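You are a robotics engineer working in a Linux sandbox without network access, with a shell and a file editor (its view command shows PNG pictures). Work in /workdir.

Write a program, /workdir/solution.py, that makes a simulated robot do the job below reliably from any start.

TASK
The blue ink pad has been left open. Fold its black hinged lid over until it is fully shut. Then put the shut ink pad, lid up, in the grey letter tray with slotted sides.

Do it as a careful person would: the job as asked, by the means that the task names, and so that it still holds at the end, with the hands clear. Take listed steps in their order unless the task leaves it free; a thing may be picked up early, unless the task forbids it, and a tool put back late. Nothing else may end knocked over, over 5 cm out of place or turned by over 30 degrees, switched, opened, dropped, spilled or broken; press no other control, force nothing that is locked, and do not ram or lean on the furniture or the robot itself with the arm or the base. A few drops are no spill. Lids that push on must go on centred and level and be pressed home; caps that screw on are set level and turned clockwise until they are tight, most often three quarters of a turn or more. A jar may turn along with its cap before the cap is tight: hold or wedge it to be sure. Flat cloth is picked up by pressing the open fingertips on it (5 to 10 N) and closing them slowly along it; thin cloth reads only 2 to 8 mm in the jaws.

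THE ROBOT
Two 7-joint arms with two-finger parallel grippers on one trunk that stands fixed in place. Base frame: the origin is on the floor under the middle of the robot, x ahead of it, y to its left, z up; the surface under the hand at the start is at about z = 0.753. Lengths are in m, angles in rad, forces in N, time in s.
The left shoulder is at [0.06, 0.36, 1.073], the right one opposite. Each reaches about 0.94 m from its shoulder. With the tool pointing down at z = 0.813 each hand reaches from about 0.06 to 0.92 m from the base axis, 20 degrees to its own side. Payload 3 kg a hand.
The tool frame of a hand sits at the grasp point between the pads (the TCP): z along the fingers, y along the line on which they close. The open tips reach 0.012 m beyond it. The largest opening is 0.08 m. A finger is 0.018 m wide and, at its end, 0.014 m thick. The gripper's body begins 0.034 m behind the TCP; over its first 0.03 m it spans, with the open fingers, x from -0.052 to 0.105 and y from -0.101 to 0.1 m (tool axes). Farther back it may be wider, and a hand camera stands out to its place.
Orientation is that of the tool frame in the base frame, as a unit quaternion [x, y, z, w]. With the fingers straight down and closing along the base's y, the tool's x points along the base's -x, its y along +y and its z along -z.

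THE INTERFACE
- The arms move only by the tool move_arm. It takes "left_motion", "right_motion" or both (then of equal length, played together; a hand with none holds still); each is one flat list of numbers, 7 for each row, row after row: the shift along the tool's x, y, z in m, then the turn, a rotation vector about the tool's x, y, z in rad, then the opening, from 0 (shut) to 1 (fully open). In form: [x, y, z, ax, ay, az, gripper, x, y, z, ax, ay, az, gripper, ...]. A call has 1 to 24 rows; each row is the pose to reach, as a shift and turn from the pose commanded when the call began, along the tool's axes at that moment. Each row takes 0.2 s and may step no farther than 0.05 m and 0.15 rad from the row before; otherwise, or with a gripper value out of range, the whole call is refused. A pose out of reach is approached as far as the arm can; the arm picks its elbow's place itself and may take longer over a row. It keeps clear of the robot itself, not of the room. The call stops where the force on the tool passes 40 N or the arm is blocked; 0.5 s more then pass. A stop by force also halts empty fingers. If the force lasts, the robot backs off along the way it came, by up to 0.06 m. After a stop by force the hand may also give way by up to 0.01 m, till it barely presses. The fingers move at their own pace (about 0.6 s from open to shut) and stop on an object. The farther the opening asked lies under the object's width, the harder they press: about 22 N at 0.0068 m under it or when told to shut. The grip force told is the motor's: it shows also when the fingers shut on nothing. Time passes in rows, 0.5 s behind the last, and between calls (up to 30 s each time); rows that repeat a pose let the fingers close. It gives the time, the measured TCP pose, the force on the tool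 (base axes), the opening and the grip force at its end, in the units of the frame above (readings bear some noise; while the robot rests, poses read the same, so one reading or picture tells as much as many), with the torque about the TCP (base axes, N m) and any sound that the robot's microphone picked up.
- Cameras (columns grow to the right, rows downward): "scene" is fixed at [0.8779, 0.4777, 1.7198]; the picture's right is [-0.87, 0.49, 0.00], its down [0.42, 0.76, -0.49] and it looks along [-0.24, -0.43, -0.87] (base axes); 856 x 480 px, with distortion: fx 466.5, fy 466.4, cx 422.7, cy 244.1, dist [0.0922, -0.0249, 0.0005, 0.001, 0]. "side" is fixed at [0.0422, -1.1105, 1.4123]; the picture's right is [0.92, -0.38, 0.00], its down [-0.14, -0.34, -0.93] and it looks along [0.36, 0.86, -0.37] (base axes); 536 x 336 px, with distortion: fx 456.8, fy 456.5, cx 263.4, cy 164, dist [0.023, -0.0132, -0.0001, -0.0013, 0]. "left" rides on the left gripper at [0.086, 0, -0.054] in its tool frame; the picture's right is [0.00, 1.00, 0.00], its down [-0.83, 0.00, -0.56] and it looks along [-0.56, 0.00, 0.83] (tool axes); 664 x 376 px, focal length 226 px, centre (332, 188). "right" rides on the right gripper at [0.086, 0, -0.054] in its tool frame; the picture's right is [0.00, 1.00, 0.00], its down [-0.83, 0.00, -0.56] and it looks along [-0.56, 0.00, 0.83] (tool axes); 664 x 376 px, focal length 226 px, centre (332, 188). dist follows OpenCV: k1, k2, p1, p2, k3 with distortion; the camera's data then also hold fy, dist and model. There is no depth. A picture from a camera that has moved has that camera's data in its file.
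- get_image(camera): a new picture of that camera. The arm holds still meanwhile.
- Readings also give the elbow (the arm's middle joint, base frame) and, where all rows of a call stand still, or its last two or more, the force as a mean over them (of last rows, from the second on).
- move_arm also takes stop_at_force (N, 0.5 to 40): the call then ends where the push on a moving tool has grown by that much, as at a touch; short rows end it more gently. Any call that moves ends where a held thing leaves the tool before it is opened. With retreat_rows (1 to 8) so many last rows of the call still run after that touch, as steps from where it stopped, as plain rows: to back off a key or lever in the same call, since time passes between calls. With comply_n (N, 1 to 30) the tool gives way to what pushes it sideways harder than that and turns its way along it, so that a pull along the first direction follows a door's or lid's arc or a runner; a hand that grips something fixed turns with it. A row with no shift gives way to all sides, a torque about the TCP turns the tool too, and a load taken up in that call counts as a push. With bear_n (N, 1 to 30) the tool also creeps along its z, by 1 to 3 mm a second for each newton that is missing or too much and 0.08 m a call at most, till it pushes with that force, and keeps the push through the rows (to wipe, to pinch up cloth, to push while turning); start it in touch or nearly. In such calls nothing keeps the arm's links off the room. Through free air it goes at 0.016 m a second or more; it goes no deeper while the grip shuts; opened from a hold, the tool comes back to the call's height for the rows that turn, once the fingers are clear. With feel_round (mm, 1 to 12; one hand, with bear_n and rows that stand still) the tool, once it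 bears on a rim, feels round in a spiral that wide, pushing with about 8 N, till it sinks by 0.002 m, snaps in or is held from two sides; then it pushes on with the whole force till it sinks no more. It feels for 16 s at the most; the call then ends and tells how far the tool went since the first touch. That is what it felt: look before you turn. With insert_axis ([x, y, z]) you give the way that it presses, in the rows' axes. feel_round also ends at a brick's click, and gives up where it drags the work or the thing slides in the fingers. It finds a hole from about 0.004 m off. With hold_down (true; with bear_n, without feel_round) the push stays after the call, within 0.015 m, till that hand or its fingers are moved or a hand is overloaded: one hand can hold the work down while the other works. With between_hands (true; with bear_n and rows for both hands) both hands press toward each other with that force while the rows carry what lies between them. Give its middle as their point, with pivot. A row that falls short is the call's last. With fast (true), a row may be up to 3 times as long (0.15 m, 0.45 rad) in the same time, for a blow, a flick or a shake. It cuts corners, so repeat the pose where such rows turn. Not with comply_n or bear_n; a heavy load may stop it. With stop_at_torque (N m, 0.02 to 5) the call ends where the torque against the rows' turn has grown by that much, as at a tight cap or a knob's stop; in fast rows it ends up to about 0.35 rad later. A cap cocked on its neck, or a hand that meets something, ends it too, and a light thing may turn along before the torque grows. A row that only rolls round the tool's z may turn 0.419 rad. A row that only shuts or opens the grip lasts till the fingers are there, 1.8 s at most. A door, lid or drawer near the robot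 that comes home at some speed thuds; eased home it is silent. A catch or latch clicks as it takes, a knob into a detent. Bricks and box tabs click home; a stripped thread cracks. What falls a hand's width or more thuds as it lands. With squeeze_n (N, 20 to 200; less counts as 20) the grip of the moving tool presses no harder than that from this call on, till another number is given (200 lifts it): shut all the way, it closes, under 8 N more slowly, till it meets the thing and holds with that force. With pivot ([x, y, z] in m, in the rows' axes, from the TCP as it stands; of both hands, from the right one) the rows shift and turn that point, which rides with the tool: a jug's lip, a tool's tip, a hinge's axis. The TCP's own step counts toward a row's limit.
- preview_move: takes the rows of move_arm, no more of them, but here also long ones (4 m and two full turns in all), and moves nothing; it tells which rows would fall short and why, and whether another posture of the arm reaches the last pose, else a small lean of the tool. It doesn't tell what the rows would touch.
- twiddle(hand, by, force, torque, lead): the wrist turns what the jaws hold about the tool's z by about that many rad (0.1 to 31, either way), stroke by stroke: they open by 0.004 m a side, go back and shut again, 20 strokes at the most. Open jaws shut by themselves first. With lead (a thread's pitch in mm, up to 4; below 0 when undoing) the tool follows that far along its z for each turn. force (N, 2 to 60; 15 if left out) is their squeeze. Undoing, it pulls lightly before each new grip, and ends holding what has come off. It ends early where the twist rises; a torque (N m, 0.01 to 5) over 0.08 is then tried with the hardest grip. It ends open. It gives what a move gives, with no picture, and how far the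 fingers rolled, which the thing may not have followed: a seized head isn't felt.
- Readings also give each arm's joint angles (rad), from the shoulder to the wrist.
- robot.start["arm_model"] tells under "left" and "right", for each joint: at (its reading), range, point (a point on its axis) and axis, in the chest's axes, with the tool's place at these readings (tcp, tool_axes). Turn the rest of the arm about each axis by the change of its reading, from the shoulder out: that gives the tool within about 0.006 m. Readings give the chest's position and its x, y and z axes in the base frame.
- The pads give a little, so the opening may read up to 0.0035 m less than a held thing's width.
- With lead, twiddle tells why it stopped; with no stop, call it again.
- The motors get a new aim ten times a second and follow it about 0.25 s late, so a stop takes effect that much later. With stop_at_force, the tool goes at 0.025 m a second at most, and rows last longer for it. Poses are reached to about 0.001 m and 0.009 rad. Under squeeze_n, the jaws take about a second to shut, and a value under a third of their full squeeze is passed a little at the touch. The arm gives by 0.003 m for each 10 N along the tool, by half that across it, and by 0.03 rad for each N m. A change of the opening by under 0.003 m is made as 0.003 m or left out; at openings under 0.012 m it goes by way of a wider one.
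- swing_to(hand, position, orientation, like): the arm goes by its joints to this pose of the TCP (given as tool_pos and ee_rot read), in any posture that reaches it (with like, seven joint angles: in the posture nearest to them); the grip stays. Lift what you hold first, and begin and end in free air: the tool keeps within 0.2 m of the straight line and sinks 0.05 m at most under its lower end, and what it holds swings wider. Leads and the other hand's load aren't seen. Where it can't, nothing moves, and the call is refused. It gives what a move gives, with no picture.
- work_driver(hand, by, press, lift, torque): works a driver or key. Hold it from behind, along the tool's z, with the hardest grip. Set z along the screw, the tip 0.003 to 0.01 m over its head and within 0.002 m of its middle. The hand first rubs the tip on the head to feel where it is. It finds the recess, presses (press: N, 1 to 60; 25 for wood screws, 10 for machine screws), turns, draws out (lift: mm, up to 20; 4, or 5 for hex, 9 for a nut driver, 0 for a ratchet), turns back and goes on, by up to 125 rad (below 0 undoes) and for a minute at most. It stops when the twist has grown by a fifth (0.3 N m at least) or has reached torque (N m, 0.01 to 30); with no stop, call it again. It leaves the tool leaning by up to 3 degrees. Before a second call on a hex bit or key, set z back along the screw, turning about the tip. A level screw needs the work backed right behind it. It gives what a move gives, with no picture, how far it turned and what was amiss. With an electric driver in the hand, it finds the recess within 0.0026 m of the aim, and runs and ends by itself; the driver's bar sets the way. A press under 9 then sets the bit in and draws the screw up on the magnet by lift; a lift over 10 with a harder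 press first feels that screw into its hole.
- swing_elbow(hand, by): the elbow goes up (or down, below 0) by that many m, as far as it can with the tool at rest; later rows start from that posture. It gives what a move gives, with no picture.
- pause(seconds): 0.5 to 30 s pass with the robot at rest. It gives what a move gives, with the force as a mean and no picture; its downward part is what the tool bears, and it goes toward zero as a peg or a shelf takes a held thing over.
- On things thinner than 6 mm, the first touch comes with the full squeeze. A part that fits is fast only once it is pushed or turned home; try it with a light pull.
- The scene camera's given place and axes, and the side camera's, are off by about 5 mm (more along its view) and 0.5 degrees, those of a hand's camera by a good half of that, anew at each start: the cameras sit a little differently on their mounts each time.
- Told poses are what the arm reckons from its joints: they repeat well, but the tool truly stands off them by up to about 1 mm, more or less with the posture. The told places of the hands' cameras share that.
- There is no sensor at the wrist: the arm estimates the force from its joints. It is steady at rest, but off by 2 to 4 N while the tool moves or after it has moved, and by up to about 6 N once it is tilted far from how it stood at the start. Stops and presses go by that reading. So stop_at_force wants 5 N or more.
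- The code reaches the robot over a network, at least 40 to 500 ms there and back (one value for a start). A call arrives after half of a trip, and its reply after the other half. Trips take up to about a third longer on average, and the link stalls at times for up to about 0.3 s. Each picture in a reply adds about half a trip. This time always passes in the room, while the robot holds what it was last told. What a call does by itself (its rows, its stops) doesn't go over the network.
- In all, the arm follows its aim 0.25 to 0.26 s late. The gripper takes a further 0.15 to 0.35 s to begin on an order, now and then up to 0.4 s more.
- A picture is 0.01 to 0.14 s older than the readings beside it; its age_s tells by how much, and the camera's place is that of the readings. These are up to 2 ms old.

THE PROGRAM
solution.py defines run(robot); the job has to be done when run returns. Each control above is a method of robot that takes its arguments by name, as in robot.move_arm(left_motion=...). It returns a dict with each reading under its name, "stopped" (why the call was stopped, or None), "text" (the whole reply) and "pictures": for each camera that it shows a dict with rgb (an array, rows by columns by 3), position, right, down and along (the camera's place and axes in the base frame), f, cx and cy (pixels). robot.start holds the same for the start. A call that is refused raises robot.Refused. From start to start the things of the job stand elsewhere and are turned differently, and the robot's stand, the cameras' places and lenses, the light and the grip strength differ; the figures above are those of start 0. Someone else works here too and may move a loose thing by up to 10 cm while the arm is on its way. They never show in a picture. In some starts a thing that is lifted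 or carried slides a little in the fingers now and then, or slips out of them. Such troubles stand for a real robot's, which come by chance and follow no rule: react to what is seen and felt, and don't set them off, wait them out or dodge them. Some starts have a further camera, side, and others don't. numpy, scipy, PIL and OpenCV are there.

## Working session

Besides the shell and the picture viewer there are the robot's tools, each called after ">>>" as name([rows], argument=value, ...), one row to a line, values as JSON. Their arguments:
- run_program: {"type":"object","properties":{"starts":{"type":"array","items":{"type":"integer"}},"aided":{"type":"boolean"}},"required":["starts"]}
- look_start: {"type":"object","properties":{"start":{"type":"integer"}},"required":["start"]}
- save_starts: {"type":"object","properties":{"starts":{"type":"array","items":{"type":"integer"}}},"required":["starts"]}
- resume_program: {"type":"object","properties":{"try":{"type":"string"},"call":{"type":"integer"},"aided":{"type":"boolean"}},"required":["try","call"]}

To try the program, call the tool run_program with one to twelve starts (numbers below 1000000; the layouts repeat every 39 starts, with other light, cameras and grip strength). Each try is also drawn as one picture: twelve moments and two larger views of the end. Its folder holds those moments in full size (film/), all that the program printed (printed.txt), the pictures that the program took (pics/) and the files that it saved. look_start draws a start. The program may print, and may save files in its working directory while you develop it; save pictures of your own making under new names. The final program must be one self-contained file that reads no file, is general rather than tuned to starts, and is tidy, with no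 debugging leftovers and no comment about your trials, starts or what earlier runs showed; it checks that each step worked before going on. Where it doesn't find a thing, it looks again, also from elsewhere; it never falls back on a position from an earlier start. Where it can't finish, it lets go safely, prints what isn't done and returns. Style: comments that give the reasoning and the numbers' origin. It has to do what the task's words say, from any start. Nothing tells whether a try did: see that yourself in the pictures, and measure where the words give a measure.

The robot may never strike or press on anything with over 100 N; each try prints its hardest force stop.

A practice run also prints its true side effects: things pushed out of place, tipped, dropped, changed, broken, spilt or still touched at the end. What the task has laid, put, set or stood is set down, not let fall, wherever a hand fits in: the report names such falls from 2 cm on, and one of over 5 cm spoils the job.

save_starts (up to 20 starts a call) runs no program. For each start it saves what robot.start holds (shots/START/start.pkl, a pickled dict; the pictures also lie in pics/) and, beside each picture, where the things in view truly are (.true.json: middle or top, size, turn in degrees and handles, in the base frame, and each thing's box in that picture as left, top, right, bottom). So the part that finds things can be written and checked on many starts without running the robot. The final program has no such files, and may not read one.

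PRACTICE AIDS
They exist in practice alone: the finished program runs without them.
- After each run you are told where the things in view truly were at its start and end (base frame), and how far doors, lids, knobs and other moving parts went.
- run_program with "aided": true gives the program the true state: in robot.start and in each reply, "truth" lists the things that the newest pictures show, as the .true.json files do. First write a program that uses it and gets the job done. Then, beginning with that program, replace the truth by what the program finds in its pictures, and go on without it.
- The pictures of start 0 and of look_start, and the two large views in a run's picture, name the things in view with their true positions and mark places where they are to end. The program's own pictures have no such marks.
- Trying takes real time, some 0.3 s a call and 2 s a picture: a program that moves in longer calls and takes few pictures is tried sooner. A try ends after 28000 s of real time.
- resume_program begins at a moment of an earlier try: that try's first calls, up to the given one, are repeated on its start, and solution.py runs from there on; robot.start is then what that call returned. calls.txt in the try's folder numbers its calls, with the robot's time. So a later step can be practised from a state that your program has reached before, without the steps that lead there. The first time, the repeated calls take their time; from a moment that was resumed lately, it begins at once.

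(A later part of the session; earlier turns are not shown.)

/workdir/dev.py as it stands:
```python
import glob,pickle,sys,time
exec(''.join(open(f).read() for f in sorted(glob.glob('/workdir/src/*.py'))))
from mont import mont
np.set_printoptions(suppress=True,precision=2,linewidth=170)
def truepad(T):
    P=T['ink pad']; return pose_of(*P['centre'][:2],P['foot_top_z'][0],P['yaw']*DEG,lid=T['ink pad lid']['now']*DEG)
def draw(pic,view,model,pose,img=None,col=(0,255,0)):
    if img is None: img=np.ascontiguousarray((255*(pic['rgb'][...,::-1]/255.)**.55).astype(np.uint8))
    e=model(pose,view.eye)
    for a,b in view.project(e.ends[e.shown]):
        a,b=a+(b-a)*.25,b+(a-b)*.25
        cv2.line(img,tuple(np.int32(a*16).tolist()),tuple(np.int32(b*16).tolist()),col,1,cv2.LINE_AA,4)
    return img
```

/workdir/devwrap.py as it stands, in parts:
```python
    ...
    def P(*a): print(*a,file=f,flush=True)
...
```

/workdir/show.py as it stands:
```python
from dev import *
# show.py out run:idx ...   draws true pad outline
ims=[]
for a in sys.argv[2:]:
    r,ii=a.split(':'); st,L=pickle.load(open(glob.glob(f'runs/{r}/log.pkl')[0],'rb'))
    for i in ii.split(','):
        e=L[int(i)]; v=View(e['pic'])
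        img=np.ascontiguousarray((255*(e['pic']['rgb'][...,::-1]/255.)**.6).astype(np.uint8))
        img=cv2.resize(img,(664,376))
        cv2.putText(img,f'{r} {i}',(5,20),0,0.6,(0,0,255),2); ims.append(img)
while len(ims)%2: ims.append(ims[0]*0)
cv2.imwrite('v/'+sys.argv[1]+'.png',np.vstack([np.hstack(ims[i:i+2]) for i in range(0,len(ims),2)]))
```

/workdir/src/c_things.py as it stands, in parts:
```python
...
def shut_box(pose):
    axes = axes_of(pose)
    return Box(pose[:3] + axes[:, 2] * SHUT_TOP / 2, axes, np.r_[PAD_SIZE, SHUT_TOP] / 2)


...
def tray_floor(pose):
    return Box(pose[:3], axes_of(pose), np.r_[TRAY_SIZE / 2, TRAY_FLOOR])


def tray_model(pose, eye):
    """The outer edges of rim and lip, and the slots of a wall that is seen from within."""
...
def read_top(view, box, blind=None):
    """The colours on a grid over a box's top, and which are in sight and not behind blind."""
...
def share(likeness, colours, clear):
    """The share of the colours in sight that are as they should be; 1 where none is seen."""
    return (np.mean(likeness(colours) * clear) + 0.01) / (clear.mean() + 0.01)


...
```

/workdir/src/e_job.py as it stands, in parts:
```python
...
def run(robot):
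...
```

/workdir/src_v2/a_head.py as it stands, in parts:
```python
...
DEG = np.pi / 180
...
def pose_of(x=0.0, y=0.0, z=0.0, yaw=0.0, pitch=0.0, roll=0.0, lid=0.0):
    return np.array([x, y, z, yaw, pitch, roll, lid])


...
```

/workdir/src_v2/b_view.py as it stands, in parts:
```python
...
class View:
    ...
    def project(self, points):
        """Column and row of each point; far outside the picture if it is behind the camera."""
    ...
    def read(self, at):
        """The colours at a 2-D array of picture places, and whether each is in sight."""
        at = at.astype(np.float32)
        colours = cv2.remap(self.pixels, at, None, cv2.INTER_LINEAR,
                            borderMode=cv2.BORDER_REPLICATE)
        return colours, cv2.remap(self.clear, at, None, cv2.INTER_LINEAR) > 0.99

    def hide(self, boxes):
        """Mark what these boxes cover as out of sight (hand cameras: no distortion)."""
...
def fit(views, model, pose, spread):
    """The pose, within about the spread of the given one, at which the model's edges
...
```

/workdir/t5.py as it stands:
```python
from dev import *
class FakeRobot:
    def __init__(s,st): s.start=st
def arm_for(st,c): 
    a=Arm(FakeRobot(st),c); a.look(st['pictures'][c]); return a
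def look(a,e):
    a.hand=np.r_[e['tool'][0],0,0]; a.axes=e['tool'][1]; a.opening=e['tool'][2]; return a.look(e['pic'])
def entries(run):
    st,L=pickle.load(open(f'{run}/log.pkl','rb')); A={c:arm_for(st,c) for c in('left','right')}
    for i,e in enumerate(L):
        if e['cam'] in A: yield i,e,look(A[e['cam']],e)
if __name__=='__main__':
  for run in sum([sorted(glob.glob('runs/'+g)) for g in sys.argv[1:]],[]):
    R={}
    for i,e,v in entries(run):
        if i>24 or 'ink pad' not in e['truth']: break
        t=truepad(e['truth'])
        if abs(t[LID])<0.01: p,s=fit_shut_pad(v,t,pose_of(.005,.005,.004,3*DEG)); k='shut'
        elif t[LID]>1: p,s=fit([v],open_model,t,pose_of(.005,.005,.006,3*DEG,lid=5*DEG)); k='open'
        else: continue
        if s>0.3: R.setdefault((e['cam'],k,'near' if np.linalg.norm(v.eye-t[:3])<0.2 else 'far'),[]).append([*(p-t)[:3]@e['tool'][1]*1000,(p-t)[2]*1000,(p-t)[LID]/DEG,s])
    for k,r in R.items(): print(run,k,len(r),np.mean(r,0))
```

>>> run_program(starts=[64,65,66,62,40,55,58,60,45,42], aided=true)

```text
start 64: the program ran to its end; ended at 85 s after 31 calls; force stops 0; side effects: none; picture: runs/017_start64/film.png
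truly, at the start (base frame, m): ink pad lid middle [0.374, -0.015, 0.782], turned to 125.2 degrees (shut 0.0, open 178.0); ink pad middle [0.437, -0.007, 0.752], turned 97.0 degrees; letter tray top [0.903, 0.163, 0.749], turned -179.0 degrees; rubber stamp middle [0.582, 0.162, 0.784], turned -102.0 degrees; loose order slip middle [0.712, 0.261, 0.746], its own corners [[0.676, 0.315, 0.745], [0.673, 0.21, 0.745], [0.747, 0.208, 0.745], [0.75, 0.313, 0.745]], 100% lying open; pen middle [0.567, -0.198, 0.75], turned -107.0 degrees; paper scrap middle [0.528, -0.297, 0.748], turned 178.0 degrees; pencil middle [0.606, -0.21, 0.749], turned -98.0 degrees; eraser middle [0.669, -0.267, 0.751], turned -162.0 degrees; white tub middle [0.647, -0.427, 0.795], turned -178.0 degrees; loose job slip middle [0.592, 0.031, 0.746], its own corners [[0.559, 0.086, 0.745], [0.551, -0.018, 0.745], [0.624, -0.024, 0.745], [0.633, 0.081, 0.746]], 100% lying open; slip pad middle [0.698, 0.057, 0.749], turned -87.0 degrees; paper scrap middle [0.747, -0.306, 0.747], turned -143.0 degrees; box lid middle [0.783, 0.643, 0.825], turned -92.0 degrees
truly, at the end (base frame, m): ink pad lid middle [0.905, 0.181, 0.766], turned to -0.0 degrees (shut 0.0, open 178.0); ink pad middle [0.905, 0.181, 0.756], turned 1.0 degrees; letter tray top [0.903, 0.163, 0.749], turned -179.0 degrees; letter tray middle [0.903, 0.163, 0.778], turned -179.0 degrees; loose order slip middle [0.712, 0.261, 0.746], its own corners [[0.676, 0.315, 0.745], [0.673, 0.21, 0.745], [0.747, 0.208, 0.745], [0.75, 0.313, 0.745]], 100% lying open; slip pad middle [0.698, 0.057, 0.749], turned -87.0 degrees; rubber stamp middle [0.582, 0.162, 0.784], turned -102.0 degrees; punch lever middle [0.887, -0.092, 0.8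], turned to -0.0 degrees (shut 0.0, open 17.0); loose job slip middle [0.592, 0.031, 0.746], its own corners [[0.559, 0.086, 0.745], [0.551, -0.018, 0.745], [0.624, -0.024, 0.745], [0.633, 0.081, 0.746]], 100% lying open; punch pins middle [0.898, -0.092, 0.779], slid to -0.0 (shut 0.0, open 0.009); hole punch middle [0.889, -0.092, 0.765], turned -90.0 degrees; glue stick middle [0.987, -0.196, 0.794], turned 178.0 degrees; paper scrap middle [0.495, -0.611, 0.747], turned 176.0 degrees; paper scrap middle [0.473, -0.655, 0.748], turned 157.0 degrees
truly, parts that move: ink pad lid turns from 0 (shut) to 178 (open) degrees: 125.2 at the start, -0 to 125.2 on the way, -0 at the end; punch lever turns from 0 (shut) to 17 (open) degrees: -0 at the start, -0 to -0 on the way, -0 at the end; punch pins slides from 0 (shut) to 9 (open) mm: -0 at the start, -0 to -0 on the way, -0 at the end
Done: the ink pad is shut and set down in the letter tray.

start 65: the program ran to its end; ended at 104 s after 42 calls; force stops 0; side effects: none; picture: runs/017_start65/film.png
truly, at the start (base frame, m): ink pad lid middle [0.307, -0.081, 0.786], turned to 125.2 degrees (shut 0.0, open 178.0); ink pad middle [0.355, -0.123, 0.757], turned 49.0 degrees; letter tray top [0.857, 0.225, 0.754], turned -170.0 degrees; rubber stamp middle [0.541, 0.171, 0.789], turned -93.0 degrees; loose job slip middle [0.572, 0.044, 0.75], its own corners [[0.53, 0.093, 0.75], [0.54, -0.012, 0.75], [0.613, -0.005, 0.75], [0.604, 0.099, 0.75]], 100% lying open; slip pad middle [0.673, 0.086, 0.754], turned -78.0 degrees; loose order slip middle [0.653, 0.29, 0.75], its own corners [[0.609, 0.337, 0.75], [0.623, 0.233, 0.75], [0.697, 0.243, 0.75], [0.682, 0.347, 0.75]], 100%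 lying open; white tub middle [0.701, -0.399, 0.8], turned -169.0 degrees; paper scrap middle [0.562, -0.29, 0.753], turned -173.0 degrees; pen middle [0.585, -0.186, 0.755], turned -98.0 degrees; pencil middle [0.626, -0.191, 0.754], turned -89.0 degrees; eraser middle [0.697, -0.238, 0.756], turned -153.0 degrees; paper scrap middle [0.781, -0.263, 0.751], turned -133.0 degrees; hand brush middle [0.753, -0.532, 0.768], turned -173.0 degrees; letter tray middle [0.857, 0.225, 0.782], turned -170.0 degrees; paper scrap middle [0.582, -0.605, 0.752], turned -174.0 degrees
truly, at the end (base frame, m): ink pad lid middle [0.86, 0.224, 0.77], turned to -0.0 degrees (shut 0.0, open 178.0); ink pad middle [0.86, 0.224, 0.761], turned 10.0 degrees; letter tray top [0.857, 0.225, 0.754], turned -170.0 degrees; letter tray middle [0.857, 0.225, 0.782], turned -170.0 degrees; loose order slip middle [0.653, 0.29, 0.75], its own corners [[0.609, 0.337, 0.75], [0.623, 0.233, 0.75], [0.697, 0.243, 0.75], [0.682, 0.347, 0.75]], 100% lying open; slip pad middle [0.673, 0.086, 0.754], turned -78.0 degrees; rubber stamp middle [0.541, 0.171, 0.789], turned -93.0 degrees; punch lever middle [0.884, -0.03, 0.805], turned to -0.0 degrees (shut 0.0, open 17.0); punch pins middle [0.894, -0.028, 0.783], slid to -0.0 (shut 0.0, open 0.009); loose job slip middle [0.572, 0.044, 0.75], its own corners [[0.53, 0.093, 0.75], [0.54, -0.012, 0.75], [0.613, -0.005, 0.75], [0.604, 0.099, 0.75]], 100% lying open; hole punch middle [0.885, -0.029, 0.77], turned -81.0 degrees; glue stick middle [0.999, -0.116, 0.798], turned -173.0 degrees; marker pen middle [0.853, -0.194, 0.759], turned -158.0 degrees
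truly, parts that move: ink pad lid turns from 0 (shut) to 178 (open) degrees: 125.2 at the start, -0 to 125.2 on the way, -0 at the end; punch lever turns from 0 (shut) to 17 (open) degrees: -0 at the start, -0 to -0 on the way, -0 at the end; punch pins slides from 0 (shut) to 9 (open) mm: -0 at the start, -0 to -0 on the way, -0 at the end
Looking again: the ink pad slipped out of the fingers.
Done: the ink pad is shut and set down in the letter tray.

start 66: the program ran to its end; ended at 150 s after 58 calls; force stops 0; side effects: none; picture: runs/017_start66/film.png
truly, at the start (base frame, m): ink pad lid middle [0.597, -0.198, 0.786], turned to 125.2 degrees (shut 0.0, open 178.0); ink pad middle [0.646, -0.239, 0.756], turned 50.0 degrees; letter tray top [0.832, 0.311, 0.753], turned -137.0 degrees; rubber stamp middle [0.598, 0.092, 0.788], turned -60.0 degrees; slip pad middle [0.755, 0.094, 0.753], turned -45.0 degrees; loose job slip middle [0.694, 0.003, 0.75], its own corners [[0.632, 0.021, 0.75], [0.698, -0.062, 0.75], [0.756, -0.016, 0.75], [0.69, 0.067, 0.75]], 100% lying open; loose order slip middle [0.625, 0.253, 0.75], its own corners [[0.563, 0.268, 0.75], [0.632, 0.189, 0.75], [0.688, 0.238, 0.75], [0.618, 0.317, 0.75]], 100% lying open; letter tray middle [0.832, 0.311, 0.782], turned -137.0 degrees; punch lever middle [0.995, 0.114, 0.805], turned to -0.0 degrees (shut 0.0, open 17.0); punch pins middle [1.002, 0.12, 0.783], slid to -0.0 (shut 0.0, open 0.009); paper scrap middle [0.87, -0.281, 0.752], turned -140.0 degrees; hole punch middle [0.996, 0.114, 0.769], turned -48.0 degrees
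truly, at the end (base frame, m): ink pad lid middle [0.839, 0.316, 0.77], turned to -0.0 degrees (shut 0.0, open 178.0); ink pad middle [0.839, 0.316, 0.76], turned -137.0 degrees; letter tray top [0.832, 0.311, 0.754], turned -137.0 degrees; letter tray middle [0.832, 0.311, 0.782], turned -137.0 degrees; loose order slip middle [0.625, 0.253, 0.75], its own corners [[0.563, 0.268, 0.75], [0.632, 0.189, 0.75], [0.688, 0.238, 0.75], [0.618, 0.317, 0.75]], 100% lying open; slip pad middle [0.755, 0.094, 0.753], turned -45.0 degrees; rubber stamp middle [0.598, 0.092, 0.788], turned -60.0 degrees; punch lever middle [0.995, 0.114, 0.805], turned to -0.0 degrees (shut 0.0, open 17.0); punch pins middle [1.002, 0.12, 0.783], slid to -0.0 (shut 0.0, open 0.009); loose job slip middle [0.694, 0.003, 0.75], its own corners [[0.632, 0.021, 0.75], [0.698, -0.062, 0.75], [0.756, -0.016, 0.75], [0.69, 0.067, 0.75]], 100% lying open; hole punch middle [0.996, 0.114, 0.769], turned -48.0 degrees; glue stick middle [1.138, 0.105, 0.798], turned -140.0 degrees; marker pen middle [1.059, -0.041, 0.759], turned -125.0 degrees; pencil middle [0.869, -0.164, 0.753], turned -56.0 degrees
truly, parts that move: ink pad lid turns from 0 (shut) to 178 (open) degrees: 125.2 at the start, -0 to 125.2 on the way, -0 at the end; punch lever turns from 0 (shut) to 17 (open) degrees: -0 at the start, -0 to -0 on the way, -0 at the end; punch pins slides from 0 (shut) to 9 (open) mm: -0 at the start, -0 to -0 on the way, -0 at the end
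Looking again: the ink pad is not where it was.
Done: the ink pad is shut and set down in the letter tray.

start 62: the program ran to its end; ended at 169 s after 84 calls; force stops 0; side effects: none; picture: runs/017_start62/film.png
truly, at the start (base frame, m): ink pad lid middle [0.466, -0.089, 0.78], turned to 125.2 degrees (shut 0.0, open 178.0); ink pad middle [0.407, -0.112, 0.751], turned -68.0 degrees; letter tray top [0.849, 0.139, 0.748], turned -2.0 degrees; pen middle [0.532, -0.292, 0.749], turned -106.0 degrees; pencil middle [0.572, -0.303, 0.748], turned -97.0 degrees; paper scrap middle [0.495, -0.391, 0.747], turned 179.0 degrees; rubber stamp middle [0.541, 0.068, 0.783], turned -101.0 degrees; loose order slip middle [0.669, 0.17, 0.744], its own corners [[0.632, 0.223, 0.744], [0.631, 0.118, 0.744], [0.705, 0.117, 0.744], [0.706, 0.222, 0.744]], 100% lying open; eraser middle [0.636, -0.359, 0.75], turned -161.0 degrees; loose job slip middle [0.553, -0.062, 0.744], its own corners [[0.519, -0.007, 0.744], [0.513, -0.112, 0.744], [0.587, -0.117, 0.744], [0.593, -0.012, 0.744]], 100% lying open; white tub middle [0.617, -0.519, 0.794], turned -177.0 degrees; slip pad middle [0.659, -0.035, 0.748], turned -86.0 degrees; letter tray middle [0.849, 0.139, 0.776], turned -2.0 degrees; paper scrap middle [0.715, -0.396, 0.745], turned -141.0 degrees; marker pen middle [0.796, -0.338, 0.753], turned -166.0 degrees
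truly, at the end (base frame, m): ink pad lid middle [0.853, 0.139, 0.764], turned to -0.0 degrees (shut 0.0, open 178.0); ink pad middle [0.853, 0.139, 0.755], turned 178.0 degrees; letter tray top [0.849, 0.139, 0.748], turned -2.0 degrees; letter tray middle [0.849, 0.139, 0.776], turned -2.0 degrees; loose order slip middle [0.669, 0.17, 0.744], its own corners [[0.632, 0.223, 0.744], [0.631, 0.118, 0.744], [0.705, 0.117, 0.744], [0.706, 0.222, 0.744]], 100% lying open; slip pad middle [0.659, -0.035, 0.748], turned -86.0 degrees; rubber stamp middle [0.541, 0.068, 0.783], turned -101.0 degrees; loose job slip middle [0.553, -0.062, 0.744], its own corners [[0.519, -0.008, 0.744], [0.513, -0.112, 0.744], [0.587, -0.117, 0.744], [0.593, -0.012, 0.744]], 100% lying open; punch lever middle [0.851, -0.18, 0.799], turned to -0.0 degrees (shut 0.0, open 17.0); punch pins middle [0.861, -0.18, 0.777], slid to -0.0 (shut 0.0, open 0.009); hole punch middle [0.852, -0.18, 0.764], turned -89.0 degrees; box lid middle [0.733, 0.554, 0.824], turned -91.0 degrees
truly, parts that move: ink pad lid turns from 0 (shut) to 178 (open) degrees: 125.2 at the start, -0 to 125.6 on the way, -0 at the end; punch lever turns from 0 (shut) to 17 (open) degrees: -0 at the start, -0 to -0 on the way, -0 at the end; punch pins slides from 0 (shut) to 9 (open) mm: -0 at the start, -0 to -0 on the way, -0 at the end
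Looking again: the ink pad is not where it was.
Looking again: the ink pad slipped out of the fingers.
Looking again: the ink pad slipped out of the fingers.
Looking again: the ink pad slipped out of the fingers.
Looking again: the ink pad slipped out of the fingers.
Done: the ink pad is shut and set down in the letter tray.

start 40: the program ran to its end; ended at 189 s after 81 calls; force stops 0; side effects: none; picture: runs/017_start40/film.png
truly, at the start (base frame, m): ink pad lid middle [0.699, -0.221, 0.791], turned to 125.2 degrees (shut 0.0, open 178.0); ink pad middle [0.714, -0.159, 0.762], turned 166.0 degrees; letter tray top [0.921, 0.23, 0.759], turned -136.0 degrees; loose order slip middle [0.716, 0.168, 0.755], its own corners [[0.653, 0.182, 0.755], [0.724, 0.105, 0.755], [0.778, 0.155, 0.755], [0.707, 0.232, 0.755]], 100% lying open; rubber stamp middle [0.691, 0.007, 0.794], turned -59.0 degrees; box lid middle [0.502, 0.493, 0.835], turned -49.0 degrees; slip pad middle [0.848, 0.012, 0.759], turned -44.0 degrees; loose job slip middle [0.789, -0.08, 0.756], its own corners [[0.727, -0.063, 0.755], [0.794, -0.145, 0.755], [0.851, -0.098, 0.755], [0.784, -0.016, 0.755]], 100% lying open; archive box middle [0.502, 0.493, 0.733], turned -49.0 degrees
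truly, at the end (base frame, m): ink pad lid middle [0.872, 0.322, 0.775], turned to -0.0 degrees (shut 0.0, open 178.0); ink pad middle [0.872, 0.322, 0.766], turned -136.0 degrees; letter tray top [0.921, 0.23, 0.759], turned -136.0 degrees; letter tray middle [0.921, 0.23, 0.788], turned -136.0 degrees; loose order slip middle [0.716, 0.168, 0.755], its own corners [[0.653, 0.182, 0.755], [0.724, 0.105, 0.755], [0.778, 0.155, 0.755], [0.707, 0.232, 0.755]], 100% lying open; slip pad middle [0.848, 0.012, 0.759], turned -44.0 degrees; rubber stamp middle [0.691, 0.007, 0.794], turned -59.0 degrees; loose job slip middle [0.8, -0.067, 0.756], its own corners [[0.736, -0.067, 0.755], [0.822, -0.127, 0.755], [0.864, -0.067, 0.755], [0.779, -0.006, 0.755]], 100% lying open; punch lever middle [1.087, 0.036, 0.81], turned to -0.0 degrees (shut 0.0, open 17.0); punch pins middle [1.095, 0.043, 0.788], slid to -0.0 (shut 0.0, open 0.009); hole punch middle [1.088, 0.037, 0.775], turned -47.0 degrees; box lid middle [0.502, 0.493, 0.835], turned -49.0 degrees; archive box middle [0.502, 0.493, 0.733], turned -49.0 degrees
truly, parts that move: ink pad lid turns from 0 (shut) to 178 (open) degrees: 125.2 at the start, -0 to 125.2 on the way, -0 at the end; punch lever turns from 0 (shut) to 17 (open) degrees: -0 at the start, -0 to -0 on the way, -0 at the end; punch pins slides from 0 (shut) to 9 (open) mm: -0 at the start, -0 to -0 on the way, -0 at the end
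Looking again: the ink pad slipped out of the fingers.
Looking again: the ink pad slipped out of the fingers.
Looking again: the ink pad slipped out of the fingers.
Looking again: the ink pad slipped out of the fingers.
Done: the ink pad is shut and set down in the letter tray.

start 55: the program ran to its end; ended at 85 s after 30 calls; force stops 0; side effects: none; picture: runs/017_start55/film.png
truly, at the start (base frame, m): ink pad lid middle [0.425, -0.403, 0.786], turned to 125.2 degrees (shut 0.0, open 178.0); ink pad middle [0.414, -0.34, 0.757], turned -170.0 degrees; letter tray top [0.901, -0.068, 0.754], turned 176.0 degrees; rubber stamp middle [0.581, -0.046, 0.789], turned -107.0 degrees; paper scrap middle [0.492, -0.498, 0.753], turned 173.0 degrees; loose job slip middle [0.581, -0.176, 0.751], its own corners [[0.552, -0.119, 0.75], [0.536, -0.223, 0.75], [0.609, -0.234, 0.75], [0.625, -0.13, 0.75]], 100% lying open; pen middle [0.539, -0.403, 0.755], turned -112.0 degrees; pencil middle [0.577, -0.418, 0.754], turned -103.0 degrees; white tub middle [0.602, -0.637, 0.8], turned 177.0 degrees; eraser middle [0.635, -0.48, 0.756], turned -167.0 degrees; slip pad middle [0.689, -0.159, 0.754], turned -92.0 degrees
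truly, at the end (base frame, m): ink pad lid middle [0.887, -0.107, 0.771], turned to -0.0 degrees (shut 0.0, open 178.0); ink pad middle [0.887, -0.107, 0.761], turned -4.0 degrees; letter tray top [0.901, -0.068, 0.754], turned 176.0 degrees; letter tray middle [0.901, -0.068, 0.783], turned 176.0 degrees; slip pad middle [0.689, -0.159, 0.754], turned -92.0 degrees; loose order slip middle [0.718, 0.044, 0.751], its own corners [[0.686, 0.1, 0.75], [0.676, -0.005, 0.75], [0.749, -0.012, 0.75], [0.76, 0.092, 0.75]], 100% lying open; punch lever middle [0.866, -0.322, 0.805], turned to -0.0 degrees (shut 0.0, open 17.0); rubber stamp middle [0.581, -0.046, 0.789], turned -107.0 degrees; loose job slip middle [0.581, -0.176, 0.751], its own corners [[0.552, -0.119, 0.75], [0.536, -0.223, 0.75], [0.609, -0.234, 0.75], [0.625, -0.13, 0.75]], 100% lying open; hole punch middle [0.868, -0.322, 0.77], turned -95.0 degrees; glue stick middle [0.958, -0.433, 0.799], turned 173.0 degrees; marker pen middle [0.797, -0.474, 0.759], turned -172.0 degrees; pencil middle [0.577, -0.418, 0.754], turned -103.0 degrees; pen middle [0.539, -0.403, 0.755], turned -112.0 degrees; eraser middle [0.635, -0.48, 0.756], turned -167.0 degrees; pen pot middle [0.913, -0.513, 0.799], turned 173.0 degrees
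truly, parts that move: ink pad lid turns from 0 (shut) to 178 (open) degrees: 125.2 at the start, -0 to 125.2 on the way, -0 at the end; punch lever turns from 0 (shut) to 17 (open) degrees: -0 at the start, -0 to -0 on the way, -0 at the end; punch pins slides from 0 (shut) to 9 (open) mm: -0 at the start, -0 to -0 on the way, -0 at the end
Done: the ink pad is shut and set down in the letter tray.

start 58: the program ran to its end; ended at 90 s after 32 calls; force stops 0; side effects: none; picture: runs/017_start58/film.png
truly, at the start (base frame, m): ink pad lid middle [0.685, -0.124, 0.785], turned to 125.2 degrees (shut 0.0, open 178.0); ink pad middle [0.625, -0.101, 0.756], turned -111.0 degrees; letter tray top [0.812, 0.367, 0.753], turned -137.0 degrees; rubber stamp middle [0.577, 0.15, 0.788], turned -60.0 degrees; slip pad middle [0.734, 0.151, 0.753], turned -45.0 degrees; loose order slip middle [0.605, 0.31, 0.749], its own corners [[0.543, 0.326, 0.749], [0.612, 0.247, 0.749], [0.668, 0.295, 0.749], [0.599, 0.374, 0.749]], 100% lying open; loose job slip middle [0.672, 0.06, 0.749], its own corners [[0.611, 0.078, 0.749], [0.676, -0.004, 0.749], [0.734, 0.041, 0.749], [0.669, 0.124, 0.749]], 100% lying open; letter tray middle [0.812, 0.367, 0.781], turned -137.0 degrees; pen middle [0.809, -0.126, 0.754], turned -65.0 degrees; punch lever middle [0.974, 0.169, 0.804], turned to -0.0 degrees (shut 0.0, open 17.0); paper scrap middle [0.847, -0.225, 0.752], turned -140.0 degrees; pencil middle [0.846, -0.108, 0.753], turned -56.0 degrees; hole punch middle [0.975, 0.17, 0.769], turned -48.0 degrees
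truly, at the end (base frame, m): ink pad lid middle [0.815, 0.369, 0.769], turned to -0.0 degrees (shut 0.0, open 178.0); ink pad middle [0.815, 0.369, 0.76], turned -137.0 degrees; letter tray top [0.812, 0.367, 0.753], turned -137.0 degrees; letter tray middle [0.812, 0.367, 0.781], turned -137.0 degrees; loose order slip middle [0.605, 0.31, 0.749], its own corners [[0.543, 0.326, 0.749], [0.612, 0.247, 0.749], [0.668, 0.295, 0.749], [0.599, 0.374, 0.749]], 100% lying open; slip pad middle [0.734, 0.151, 0.753], turned -45.0 degrees; rubber stamp middle [0.577, 0.15, 0.788], turned -60.0 degrees; punch lever middle [0.974, 0.169, 0.804], turned to -0.0 degrees (shut 0.0, open 17.0); punch pins middle [0.981, 0.176, 0.782], slid to -0.0 (shut 0.0, open 0.009); loose job slip middle [0.672, 0.06, 0.749], its own corners [[0.611, 0.078, 0.749], [0.676, -0.004, 0.749], [0.734, 0.041, 0.749], [0.669, 0.124, 0.749]], 100% lying open; hole punch middle [0.975, 0.17, 0.769], turned -48.0 degrees; glue stick middle [1.118, 0.16, 0.797], turned -140.0 degrees; marker pen middle [1.038, 0.014, 0.758], turned -125.0 degrees; pencil middle [0.846, -0.108, 0.753], turned -56.0 degrees
truly, parts that move: ink pad lid turns from 0 (shut) to 178 (open) degrees: 125.2 at the start, -0 to 125.2 on the way, -0 at the end; punch lever turns from 0 (shut) to 17 (open) degrees: -0 at the start, -0 to -0 on the way, -0 at the end; punch pins slides from 0 (shut) to 9 (open) mm: -0 at the start, -0 to -0 on the way, -0 at the end
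Done: the ink pad is shut and set down in the letter tray.

start 60: the program ran to its end; ended at 111 s after 48 calls; force stops 0; side effects: none; picture: runs/017_start60/film.png
truly, at the start (base frame, m): ink pad lid middle [0.351, -0.045, 0.781], turned to 125.2 degrees (shut 0.0, open 178.0); ink pad middle [0.356, -0.108, 0.751], turned 5.0 degrees; letter tray top [0.849, 0.078, 0.748], turned -178.0 degrees; rubber stamp middle [0.529, 0.067, 0.783], turned -101.0 degrees; loose order slip middle [0.655, 0.171, 0.745], its own corners [[0.618, 0.223, 0.745], [0.619, 0.118, 0.745], [0.693, 0.118, 0.745], [0.692, 0.223, 0.745]], 100% lying open; pen middle [0.524, -0.293, 0.749], turned -106.0 degrees; pencil middle [0.564, -0.303, 0.748], turned -97.0 degrees; slip pad middle [0.648, -0.034, 0.748], turned -86.0 degrees; paper scrap middle [0.488, -0.392, 0.747], turned 179.0 degrees; loose job slip middle [0.542, -0.063, 0.745], its own corners [[0.508, -0.009, 0.745], [0.503, -0.114, 0.745], [0.577, -0.117, 0.745], [0.582, -0.012, 0.745]], 100% lying open; eraser middle [0.629, -0.359, 0.75], turned -161.0 degrees; letter tray middle [0.849, 0.078, 0.777], turned -178.0 degrees; white tub middle [0.611, -0.519, 0.794], turned -177.0 degrees; paper scrap middle [0.708, -0.395, 0.746], turned -141.0 degrees; marker pen middle [0.789, -0.336, 0.753], turned -166.0 degrees; punch lever middle [0.842, -0.177, 0.8], turned to -0.0 degrees (shut 0.0, open 17.0)
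truly, at the end (base frame, m): ink pad lid middle [0.852, 0.077, 0.765], turned to -0.0 degrees (shut 0.0, open 178.0); ink pad middle [0.852, 0.077, 0.755], turned 2.0 degrees; letter tray top [0.849, 0.078, 0.748], turned -178.0 degrees; letter tray middle [0.849, 0.078, 0.777], turned -178.0 degrees; loose order slip middle [0.655, 0.171, 0.745], its own corners [[0.618, 0.223, 0.745], [0.619, 0.118, 0.745], [0.693, 0.118, 0.745], [0.692, 0.223, 0.745]], 100% lying open; slip pad middle [0.648, -0.034, 0.748], turned -86.0 degrees; rubber stamp middle [0.529, 0.067, 0.783], turned -101.0 degrees; punch lever middle [0.842, -0.177, 0.8], turned to -0.0 degrees (shut 0.0, open 17.0); punch pins middle [0.852, -0.177, 0.778], slid to -0.0 (shut 0.0, open 0.009); loose job slip middle [0.542, -0.063, 0.745], its own corners [[0.508, -0.009, 0.745], [0.503, -0.114, 0.745], [0.577, -0.117, 0.745], [0.582, -0.012, 0.745]], 100% lying open; hole punch middle [0.843, -0.177, 0.764], turned -89.0 degrees; glue stick middle [0.945, -0.278, 0.793], turned 179.0 degrees; marker pen middle [0.789, -0.336, 0.753], turned -166.0 degrees; pencil middle [0.564, -0.303, 0.748], turned -97.0 degrees
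truly, parts that move: ink pad lid turns from 0 (shut) to 178 (open) degrees: 125.2 at the start, -0 to 125.2 on the way, -0 at the end; punch lever turns from 0 (shut) to 17 (open) degrees: -0 at the start, -0 to -0 on the way, -0 at the end; punch pins slides from 0 (shut) to 9 (open) mm: -0 at the start, -0 to -0 on the way, -0 at the end
Looking again: the ink pad slipped out of the fingers.
Looking again: the ink pad is not where it was.
Done: the ink pad is shut and set down in the letter tray.

start 45: the program ran to its end; ended at 167 s after 70 calls; force stops 0; side effects: none; picture: runs/017_start45/film.png
truly, at the start (base frame, m): ink pad lid middle [0.669, -0.182, 0.78], turned to 125.2 degrees (shut 0.0, open 178.0); ink pad middle [0.718, -0.222, 0.751], turned 51.0 degrees; letter tray top [0.935, 0.321, 0.748], turned -139.0 degrees; rubber stamp middle [0.692, 0.112, 0.783], turned -62.0 degrees; loose order slip middle [0.726, 0.272, 0.744], its own corners [[0.664, 0.289, 0.744], [0.73, 0.208, 0.744], [0.788, 0.254, 0.744], [0.722, 0.336, 0.744]], 100% lying open; loose job slip middle [0.785, 0.019, 0.744], its own corners [[0.724, 0.04, 0.744], [0.786, -0.045, 0.744], [0.845, -0.001, 0.744], [0.783, 0.083, 0.744]], 100% lying open; slip pad middle [0.849, 0.108, 0.748], turned -47.0 degrees
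truly, at the end (base frame, m): ink pad lid middle [0.908, 0.352, 0.764], turned to -0.0 degrees (shut 0.0, open 178.0); ink pad middle [0.908, 0.352, 0.755], turned -139.0 degrees; letter tray top [0.935, 0.321, 0.748], turned -139.0 degrees; letter tray middle [0.935, 0.321, 0.776], turned -139.0 degrees; loose order slip middle [0.726, 0.272, 0.744], its own corners [[0.664, 0.289, 0.744], [0.73, 0.208, 0.744], [0.788, 0.254, 0.744], [0.722, 0.336, 0.744]], 100% lying open; slip pad middle [0.849, 0.108, 0.748], turned -47.0 degrees; rubber stamp middle [0.692, 0.112, 0.783], turned -62.0 degrees; loose job slip middle [0.785, 0.019, 0.744], its own corners [[0.724, 0.04, 0.744], [0.786, -0.045, 0.744], [0.845, -0.001, 0.744], [0.783, 0.083, 0.744]], 100% lying open; punch lever middle [1.089, 0.118, 0.799], turned to -0.0 degrees (shut 0.0, open 17.0); punch pins middle [1.097, 0.125, 0.777], slid to -0.0 (shut 0.0, open 0.009); hole punch middle [1.09, 0.119, 0.764], turned -50.0 degrees; glue stick middle [1.233, 0.104, 0.792], turned -142.0 degrees; box lid middle [0.531, 0.609, 0.824], turned -52.0 degrees
truly, parts that move: ink pad lid turns from 0 (shut) to 178 (open) degrees: 125.2 at the start, -0 to 125.2 on the way, -0 at the end; punch lever turns from 0 (shut) to 17 (open) degrees: -0 at the start, -0 to -0 on the way, -0 at the end; punch pins slides from 0 (shut) to 9 (open) mm: -0 at the start, -0 to -0 on the way, -0 at the end
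Looking again: the ink pad is not where it was.
Looking again: the ink pad slipped out of the fingers.
Done: the ink pad is shut and set down in the letter tray.

start 42: the program ran to its end; ended at 155 s after 60 calls; force stops 0; side effects: none; picture: runs/017_start42/film.png
truly, at the start (base frame, m): ink pad lid middle [0.717, -0.219, 0.79], turned to 125.2 degrees (shut 0.0, open 178.0); ink pad middle [0.659, -0.192, 0.761], turned -115.0 degrees; letter tray top [0.886, 0.355, 0.758], turned -139.0 degrees; rubber stamp middle [0.645, 0.144, 0.793], turned -62.0 degrees; loose order slip middle [0.678, 0.304, 0.755], its own corners [[0.616, 0.321, 0.754], [0.682, 0.24, 0.754], [0.74, 0.287, 0.754], [0.673, 0.368, 0.754]], 100% lying open; loose job slip middle [0.738, 0.051, 0.755], its own corners [[0.677, 0.072, 0.754], [0.739, -0.013, 0.754], [0.799, 0.031, 0.754], [0.736, 0.116, 0.754]], 100% lying open; slip pad middle [0.801, 0.14, 0.758], turned -47.0 degrees; letter tray middle [0.886, 0.355, 0.787], turned -139.0 degrees
truly, at the end (base frame, m): ink pad lid middle [0.852, 0.35, 0.775], turned to -0.0 degrees (shut 0.0, open 178.0); ink pad middle [0.852, 0.35, 0.765], turned -139.0 degrees; letter tray top [0.886, 0.355, 0.758], turned -139.0 degrees; loose order slip middle [0.678, 0.304, 0.755], its own corners [[0.616, 0.321, 0.754], [0.682, 0.24, 0.754], [0.74, 0.287, 0.754], [0.673, 0.368, 0.754]], 100% lying open; letter tray middle [0.886, 0.355, 0.787], turned -139.0 degrees; slip pad middle [0.801, 0.14, 0.758], turned -47.0 degrees; rubber stamp middle [0.645, 0.144, 0.793], turned -62.0 degrees; loose job slip middle [0.738, 0.051, 0.755], its own corners [[0.677, 0.072, 0.754], [0.739, -0.013, 0.754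], [0.799, 0.031, 0.754], [0.736, 0.116, 0.754]], 100% lying open; punch lever middle [1.042, 0.152, 0.809], turned to -0.0 degrees (shut 0.0, open 17.0); punch pins middle [1.05, 0.159, 0.787], slid to -0.0 (shut 0.0, open 0.009); hole punch middle [1.043, 0.153, 0.774], turned -50.0 degrees; glue stick middle [1.185, 0.139, 0.803], turned -142.0 degrees; pencil middle [0.907, -0.121, 0.758], turned -58.0 degrees
truly, parts that move: ink pad lid turns from 0 (shut) to 178 (open) degrees: 125.2 at the start, -0 to 125.2 on the way, -0 at the end; punch lever turns from 0 (shut) to 17 (open) degrees: -0 at the start, -0 to -0 on the way, -0 at the end; punch pins slides from 0 (shut) to 9 (open) mm: -0 at the start, -0 to -0 on the way, -0 at the end
Looking again: the letter tray is not where it was.
Looking again: the ink pad is not where it was.
Done: the ink pad is shut and set down in the letter tray.
```

```bash
cd /workdir && cp -r src src_v3; python3 -W ignore sm.py '017_start6[026]' '017_start4[025]'; grep -n -E 'tray|PIC' runs/017_start42/out.txt | cut -c1-200 | head -30
```

```text
017_start60 .. |3l s.60(1,1) s.31(27,-4) s.33(27,-3) s.29(27,-2) s.59(1,1) [l33,.00] |4l s.58(1,1) SLIP |5l @.355,-.114,4 s.69(1,2) s.33(26,3) s.36(26,1) s.69(1,2) [l33,.00] |6l s.12(80,4) !!s not where it was |7l s.66(1,0) s.39(44,4) s.36(25,-10) s.31(28,-15) s.66(1,0) |8l s.65(1,2) s.36(25,7) s.33(52,4) s.65(1,2) [l33,.00] |9l s.54(1,-0) |10l PUT |11l s.67(0,-0) s.29(73,-0) s.27(97,-7) s.26(70,-5) s.67(0,-0)
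017_start62 .. |7l s.62(2,0) s.28(27,-4) s.62(2,0) [l33,.00] |8l s.65(1,1) SLIP |9l @.303,-.09,-84 s.56(2,1) s.56(2,1) [l33,.00] |10l s.65(1,0) SLIP |11l @.355,-.08,-105 s.67(1,-1) s.34(25,1) s.65(1,-1) [l33,.00] |12l s.65(1,0) SLIP |13l @.538,-.051,-165 s.66(2,0) s.38(21,3) s.66(2,0) [l40,-.01] |14l s.60(1,0) SLIP |15l @.537,-.053,-156 s.69(1,1) s.29(27,-5) s.69(1,1) [l33,.00] |16l s.67(1,-0) |17l PUT |18l s.70(1,-1) s.33(62,-2) s.31(66,-2) s.70(1,-1)
017_start66 .. |3r s.62(1,1) s.29(27,-5) s.28(28,-0) s.24(25,2) s.62(1,1) DESK |4r |5s [r33,.00] |6r s.60(1,1) PUT |7r s.59(1,5) s.29(27,-4) s.27(26,-7) s.22(28,-0) s.59(1,5) [l33,.00] |8l s.06(102,7) !!s not where it was |9l s.74(4,-3) s.74(4,-3) |10l s.55(2,3) s.29(25,-5) s.25(28,-7) s.55(2,3) [l33,-.00] |11l s.65(2,1) |12l PUT |13l s.61(2,-0) s.31(77,-3) s.25(118,-5) s.26(102,-4) s.58(2,-0)
017_start40 .. |3r s.59(1,0) s.59(1,0) [l33,.01] |4l s.67(1,1) SLIP |5l @.724,-.145,-176 s.56(1,2) s.28(26,-7) s.28(31,-12) s.56(1,2) [l33,.00] |6l s.64(1,1) SLIP |7l @.725,-.147,-176 s.61(1,1) s.32(24,-18) s.26(30,-11) s.61(1,1) [l33,.00] |8l s.62(1,1) SLIP |9l @.725,-.147,-173 s.59(1,1) s.30(26,-9) s.28(32,-13) s.59(1,1) [l33,.00] |10l s.64(1,1) |11l PUT SLIP SLIP |12l @.888,.269,-134 s.55(1,0) s.40(85,-11) s.24(57,-1) s.40(104,-12) s.42(1,0) s.40(6,-8) s.42(12,-25) s.30(46,-19) s.27(110,45) [l33,-.00] |13l s.51(1,1) |14l PUT |15l s.58(1,1) s.47(25,-10) s.46(30,-10) s.45(33,0) s.53(1,1)
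017_start42 .. |3r s.53(0,1) s.26(26,2) s.49(0,1) [l-11,.03] |4l s.64(1,1) |5l !!s not where it was PUT |6l s.54(2,2) s.29(25,-2) s.50(2,2) |7l |8l s.55(2,2) s.29(24,5) s.27(26,3) s.52(2,2) [l-11,.03] |9l s.02(69,4) !!s not where it was |10l s.69(2,1) s.30(25,-13) s.27(29,4) s.69(2,1) [l11,.00] |11l s.65(3,-1) |12l PUT |13l s.57(1,-1) s.35(38,-1) s.27(95,-3) s.50(1,-1)
017_start45 .. |3r s.61(1,-2) s.30(27,-14) s.29(27,3) s.24(27,-8) s.61(1,-2) DESK |4r |5s [r28,.00] |6r s.56(1,-0) PUT |7r s.49(1,4) s.27(26,-16) s.25(27,-10) s.49(1,4) [l33,.00] |8l s.08(82,8) !!s not where it was |9l s.62(2,-2) s.62(2,-2) |10l s.54(1,1) s.28(27,-8) s.30(25,-15) s.53(1,1) [l33,.00] |11l s.65(1,1) SLIP |12l @.756,-.094,155 s.53(1,1) s.28(25,-10) s.26(27,1) s.53(1,1) [l33,.00] |13l s.60(1,0) |14l PUT |15l s.58(1,-1) s.27(56,-3) s.28(117,-8) s.49(1,-1)
3:3 PIC 0 right TRUE [0.659, -0.192] z0.754 y-115.0 t0 lid125.2
10:   * search_tray find_tray [('(0.8963 0.3526 0.7630 221.0 0.0 0.0 0.0)', 0.58), ('(0.8838 0.3514 0.7569 221.1 0.0 0.0 0.0)', 0.53), ('(0.8858 0.3496 0.7525 221.4 0.0 0.0 0.0)', 0.36)]
14:5 PIC 1 right TRUE [0.659, -0.192] z0.754 y-115.0 t0 lid125.2
18:8 PIC 2 right TRUE [0.656, -0.191] z0.754 y-115.0 t0 lid91.9
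23:12 PIC 3 right TRUE [0.656, -0.191] z0.754 y-115.0 t0 lid-0.0
36:16 PIC 4 left TRUE [0.656, -0.191] z0.754 y-115.0 t0 lid-0.0
42:>> put_in_tray
44:22 PIC 5 left TRUE [0.871, 0.366] z0.856 y-49.0 t0 lid0.0
45:   * fit_tray confirm_tray [('(0.8860 0.3560 0.7541 220.9 0.0 0.0 0.0)', 0.26)]
46:   * search_tray confirm_tray [('(0.8650 0.3779 0.7532 404.5 0.0 0.0 0.0)', 0.24)]
47:!! put_in_tray Setback('the letter tray is not where it was')
59:33 PIC 6 left TRUE [0.656, -0.192] z0.754 y-115.0 t0 lid-0.0
67:35 PIC 7 left TRUE [0.656, -0.192] z0.754 y-115.0 t0 lid-0.0
68:   * search_tray seek_tray [('(0.8855 0.3527 0.7544 221.1 0.0 0.0 0.0)', 0.69)]
70:37 PIC 8 left TRUE [0.656, -0.192] z0.754 y-115.0 t0 lid-0.0
82:40 PIC 9 left TRUE [0.654, -0.124] z0.754 y-116.0 t0 lid-0.0
87:43 PIC 10 left TRUE [0.654, -0.124] z0.754 y-116.0 t0 lid-0.0
99:46 PIC 11 left TRUE [0.654, -0.124] z0.754 y-116.0 t0 lid-0.0
105:>> put_in_tray
107:52 PIC 12 left TRUE [0.85, 0.35] z0.854 y-138.0 t1 lid0.0
108:   * fit_tray confirm_tray [('(0.8839 0.3511 0.7545 220.9 0.0 0.0 0.0)', 0.15)]
109:   * search_tray confirm_tray [('(0.8870 0.3539 0.7543 220.9 0.0 0.0 0.0)', 0.15)]
118:60 PIC 13 left TRUE [0.852, 0.35] z0.758 y-139.0 t0 lid-0.0
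125:   * fit_tray confirm_tray [('(0.8877 0.3549 0.7542 221.5 0.0 0.0 0.0)', 0.39)]
126:   * search_tray confirm_tray [('(0.8877 0.3550 0.7544 221.5 0.0 0.0 0.0)', 0.39)]
```

```bash
cd /workdir && python3 show.py a 017_start42:5,12,13,7 && cat > t23.py <<'EOF'
from t5 import *
from multiprocessing import Pool
def job(run):
  o=[]
  for i,e,v in entries(run):
    T=e['truth']
    if 'letter tray' not in T or not('put_in_tray' in e['by'] or 'seek_tray' in e['by']) or i>20: continue
    t=pose_of(*T['letter tray']['top'],T['letter tray']['yaw']*DEG)-pose_of(z=.004)
    b=shut_box(truepad(T)); v.hide([b._replace(half=b.half+(.008,.003,.003))])
    p,s=fit([v],tray_model,t,pose_of(.012,.012,.003,.05)); c,cl=read_top(v,tray_floor(p))
    E=tray_model(p,v.eye); seen=np.sum(E.shown&v.read(v.project(E.ends))[1].all(1))
    o.append('%s %d edge %.2f share %.2f seen %d %s'%(run[5:],i,s,share(like_tray,c,cl),seen,np.median(c[cl],0)))
  return o[-1:]
with Pool(2) as P: print('\n'.join(sum(P.map(job,sorted(glob.glob('runs/01[3467]_*'))),[])))
EOF
OMP_NUM_THREADS=1 python3 t23.py
```

```text
013_start0 6 edge 0.66 share 0.89 seen 56 [0.32 0.21 0.07]
013_start10 18 edge 0.67 share 0.98 seen 56 [0.33 0.16 0.02]
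013_start11 6 edge 0.69 share 0.99 seen 56 [0.45 0.17 0.06]
013_start12 6 edge 0.67 share 0.97 seen 56 [0.41 0.17 0.01]
013_start15 16 edge 0.67 share 0.92 seen 57 [0.48 0.15 0.06]
013_start16 10 edge 0.00 share 0.95 seen 0 [ 0.18  0.12 -0.  ]
013_start2 6 edge 0.68 share 0.99 seen 57 [0.46 0.17 0.04]
013_start4 13 edge 0.67 share 0.98 seen 56 [0.46 0.2  0.09]
013_start7 6 edge 0.69 share 0.98 seen 55 [0.51 0.18 0.08]
013_start8 6 edge 0.69 share 0.99 seen 57 [0.28 0.17 0.07]
014_start17 16 edge 0.65 share 0.96 seen 59 [0.23 0.14 0.04]
014_start19 16 edge 0.67 share 0.98 seen 41 [0.43 0.17 0.08]
014_start20 9 edge 0.65 share 0.99 seen 55 [0.33 0.16 0.04]
016_start23 11 edge 0.63 share 0.96 seen 72 [0.2  0.2  0.06]
016_start24 9 edge 0.66 share 0.99 seen 55 [0.44 0.17 0.08]
016_start26 19 edge 0.59 share 0.83 seen 14 [0.29 0.18 0.14]
017_start40 14 edge 0.67 share 0.62 seen 32 [1.04 0.18 0.06]
017_start42 12 edge 0.70 share 0.76 seen 16 [0.53 0.12 0.08]
017_start45 14 edge 0.69 share 0.92 seen 56 [0.47 0.2  0.06]
017_start55 5 edge 0.68 share 0.91 seen 55 [ 0.5   0.1  -0.05]
017_start58 5 edge 0.64 share 0.61 seen 55 [ 0.36  0.12 -0.  ]
017_start60 10 edge 0.67 share 0.94 seen 55 [0.38 0.15 0.06]
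017_start62 17 edge 0.69 share 0.98 seen 55 [0.57 0.14 0.02]
017_start64 5 edge 0.64 share 0.97 seen 55 [0.45 0.13 0.06]
017_start65 7 edge 0.63 share 0.93 seen 54 [0.39 0.16 0.03]
017_start66 12 edge 0.68 share 0.71 seen 56 [0.25 0.13 0.05]
```

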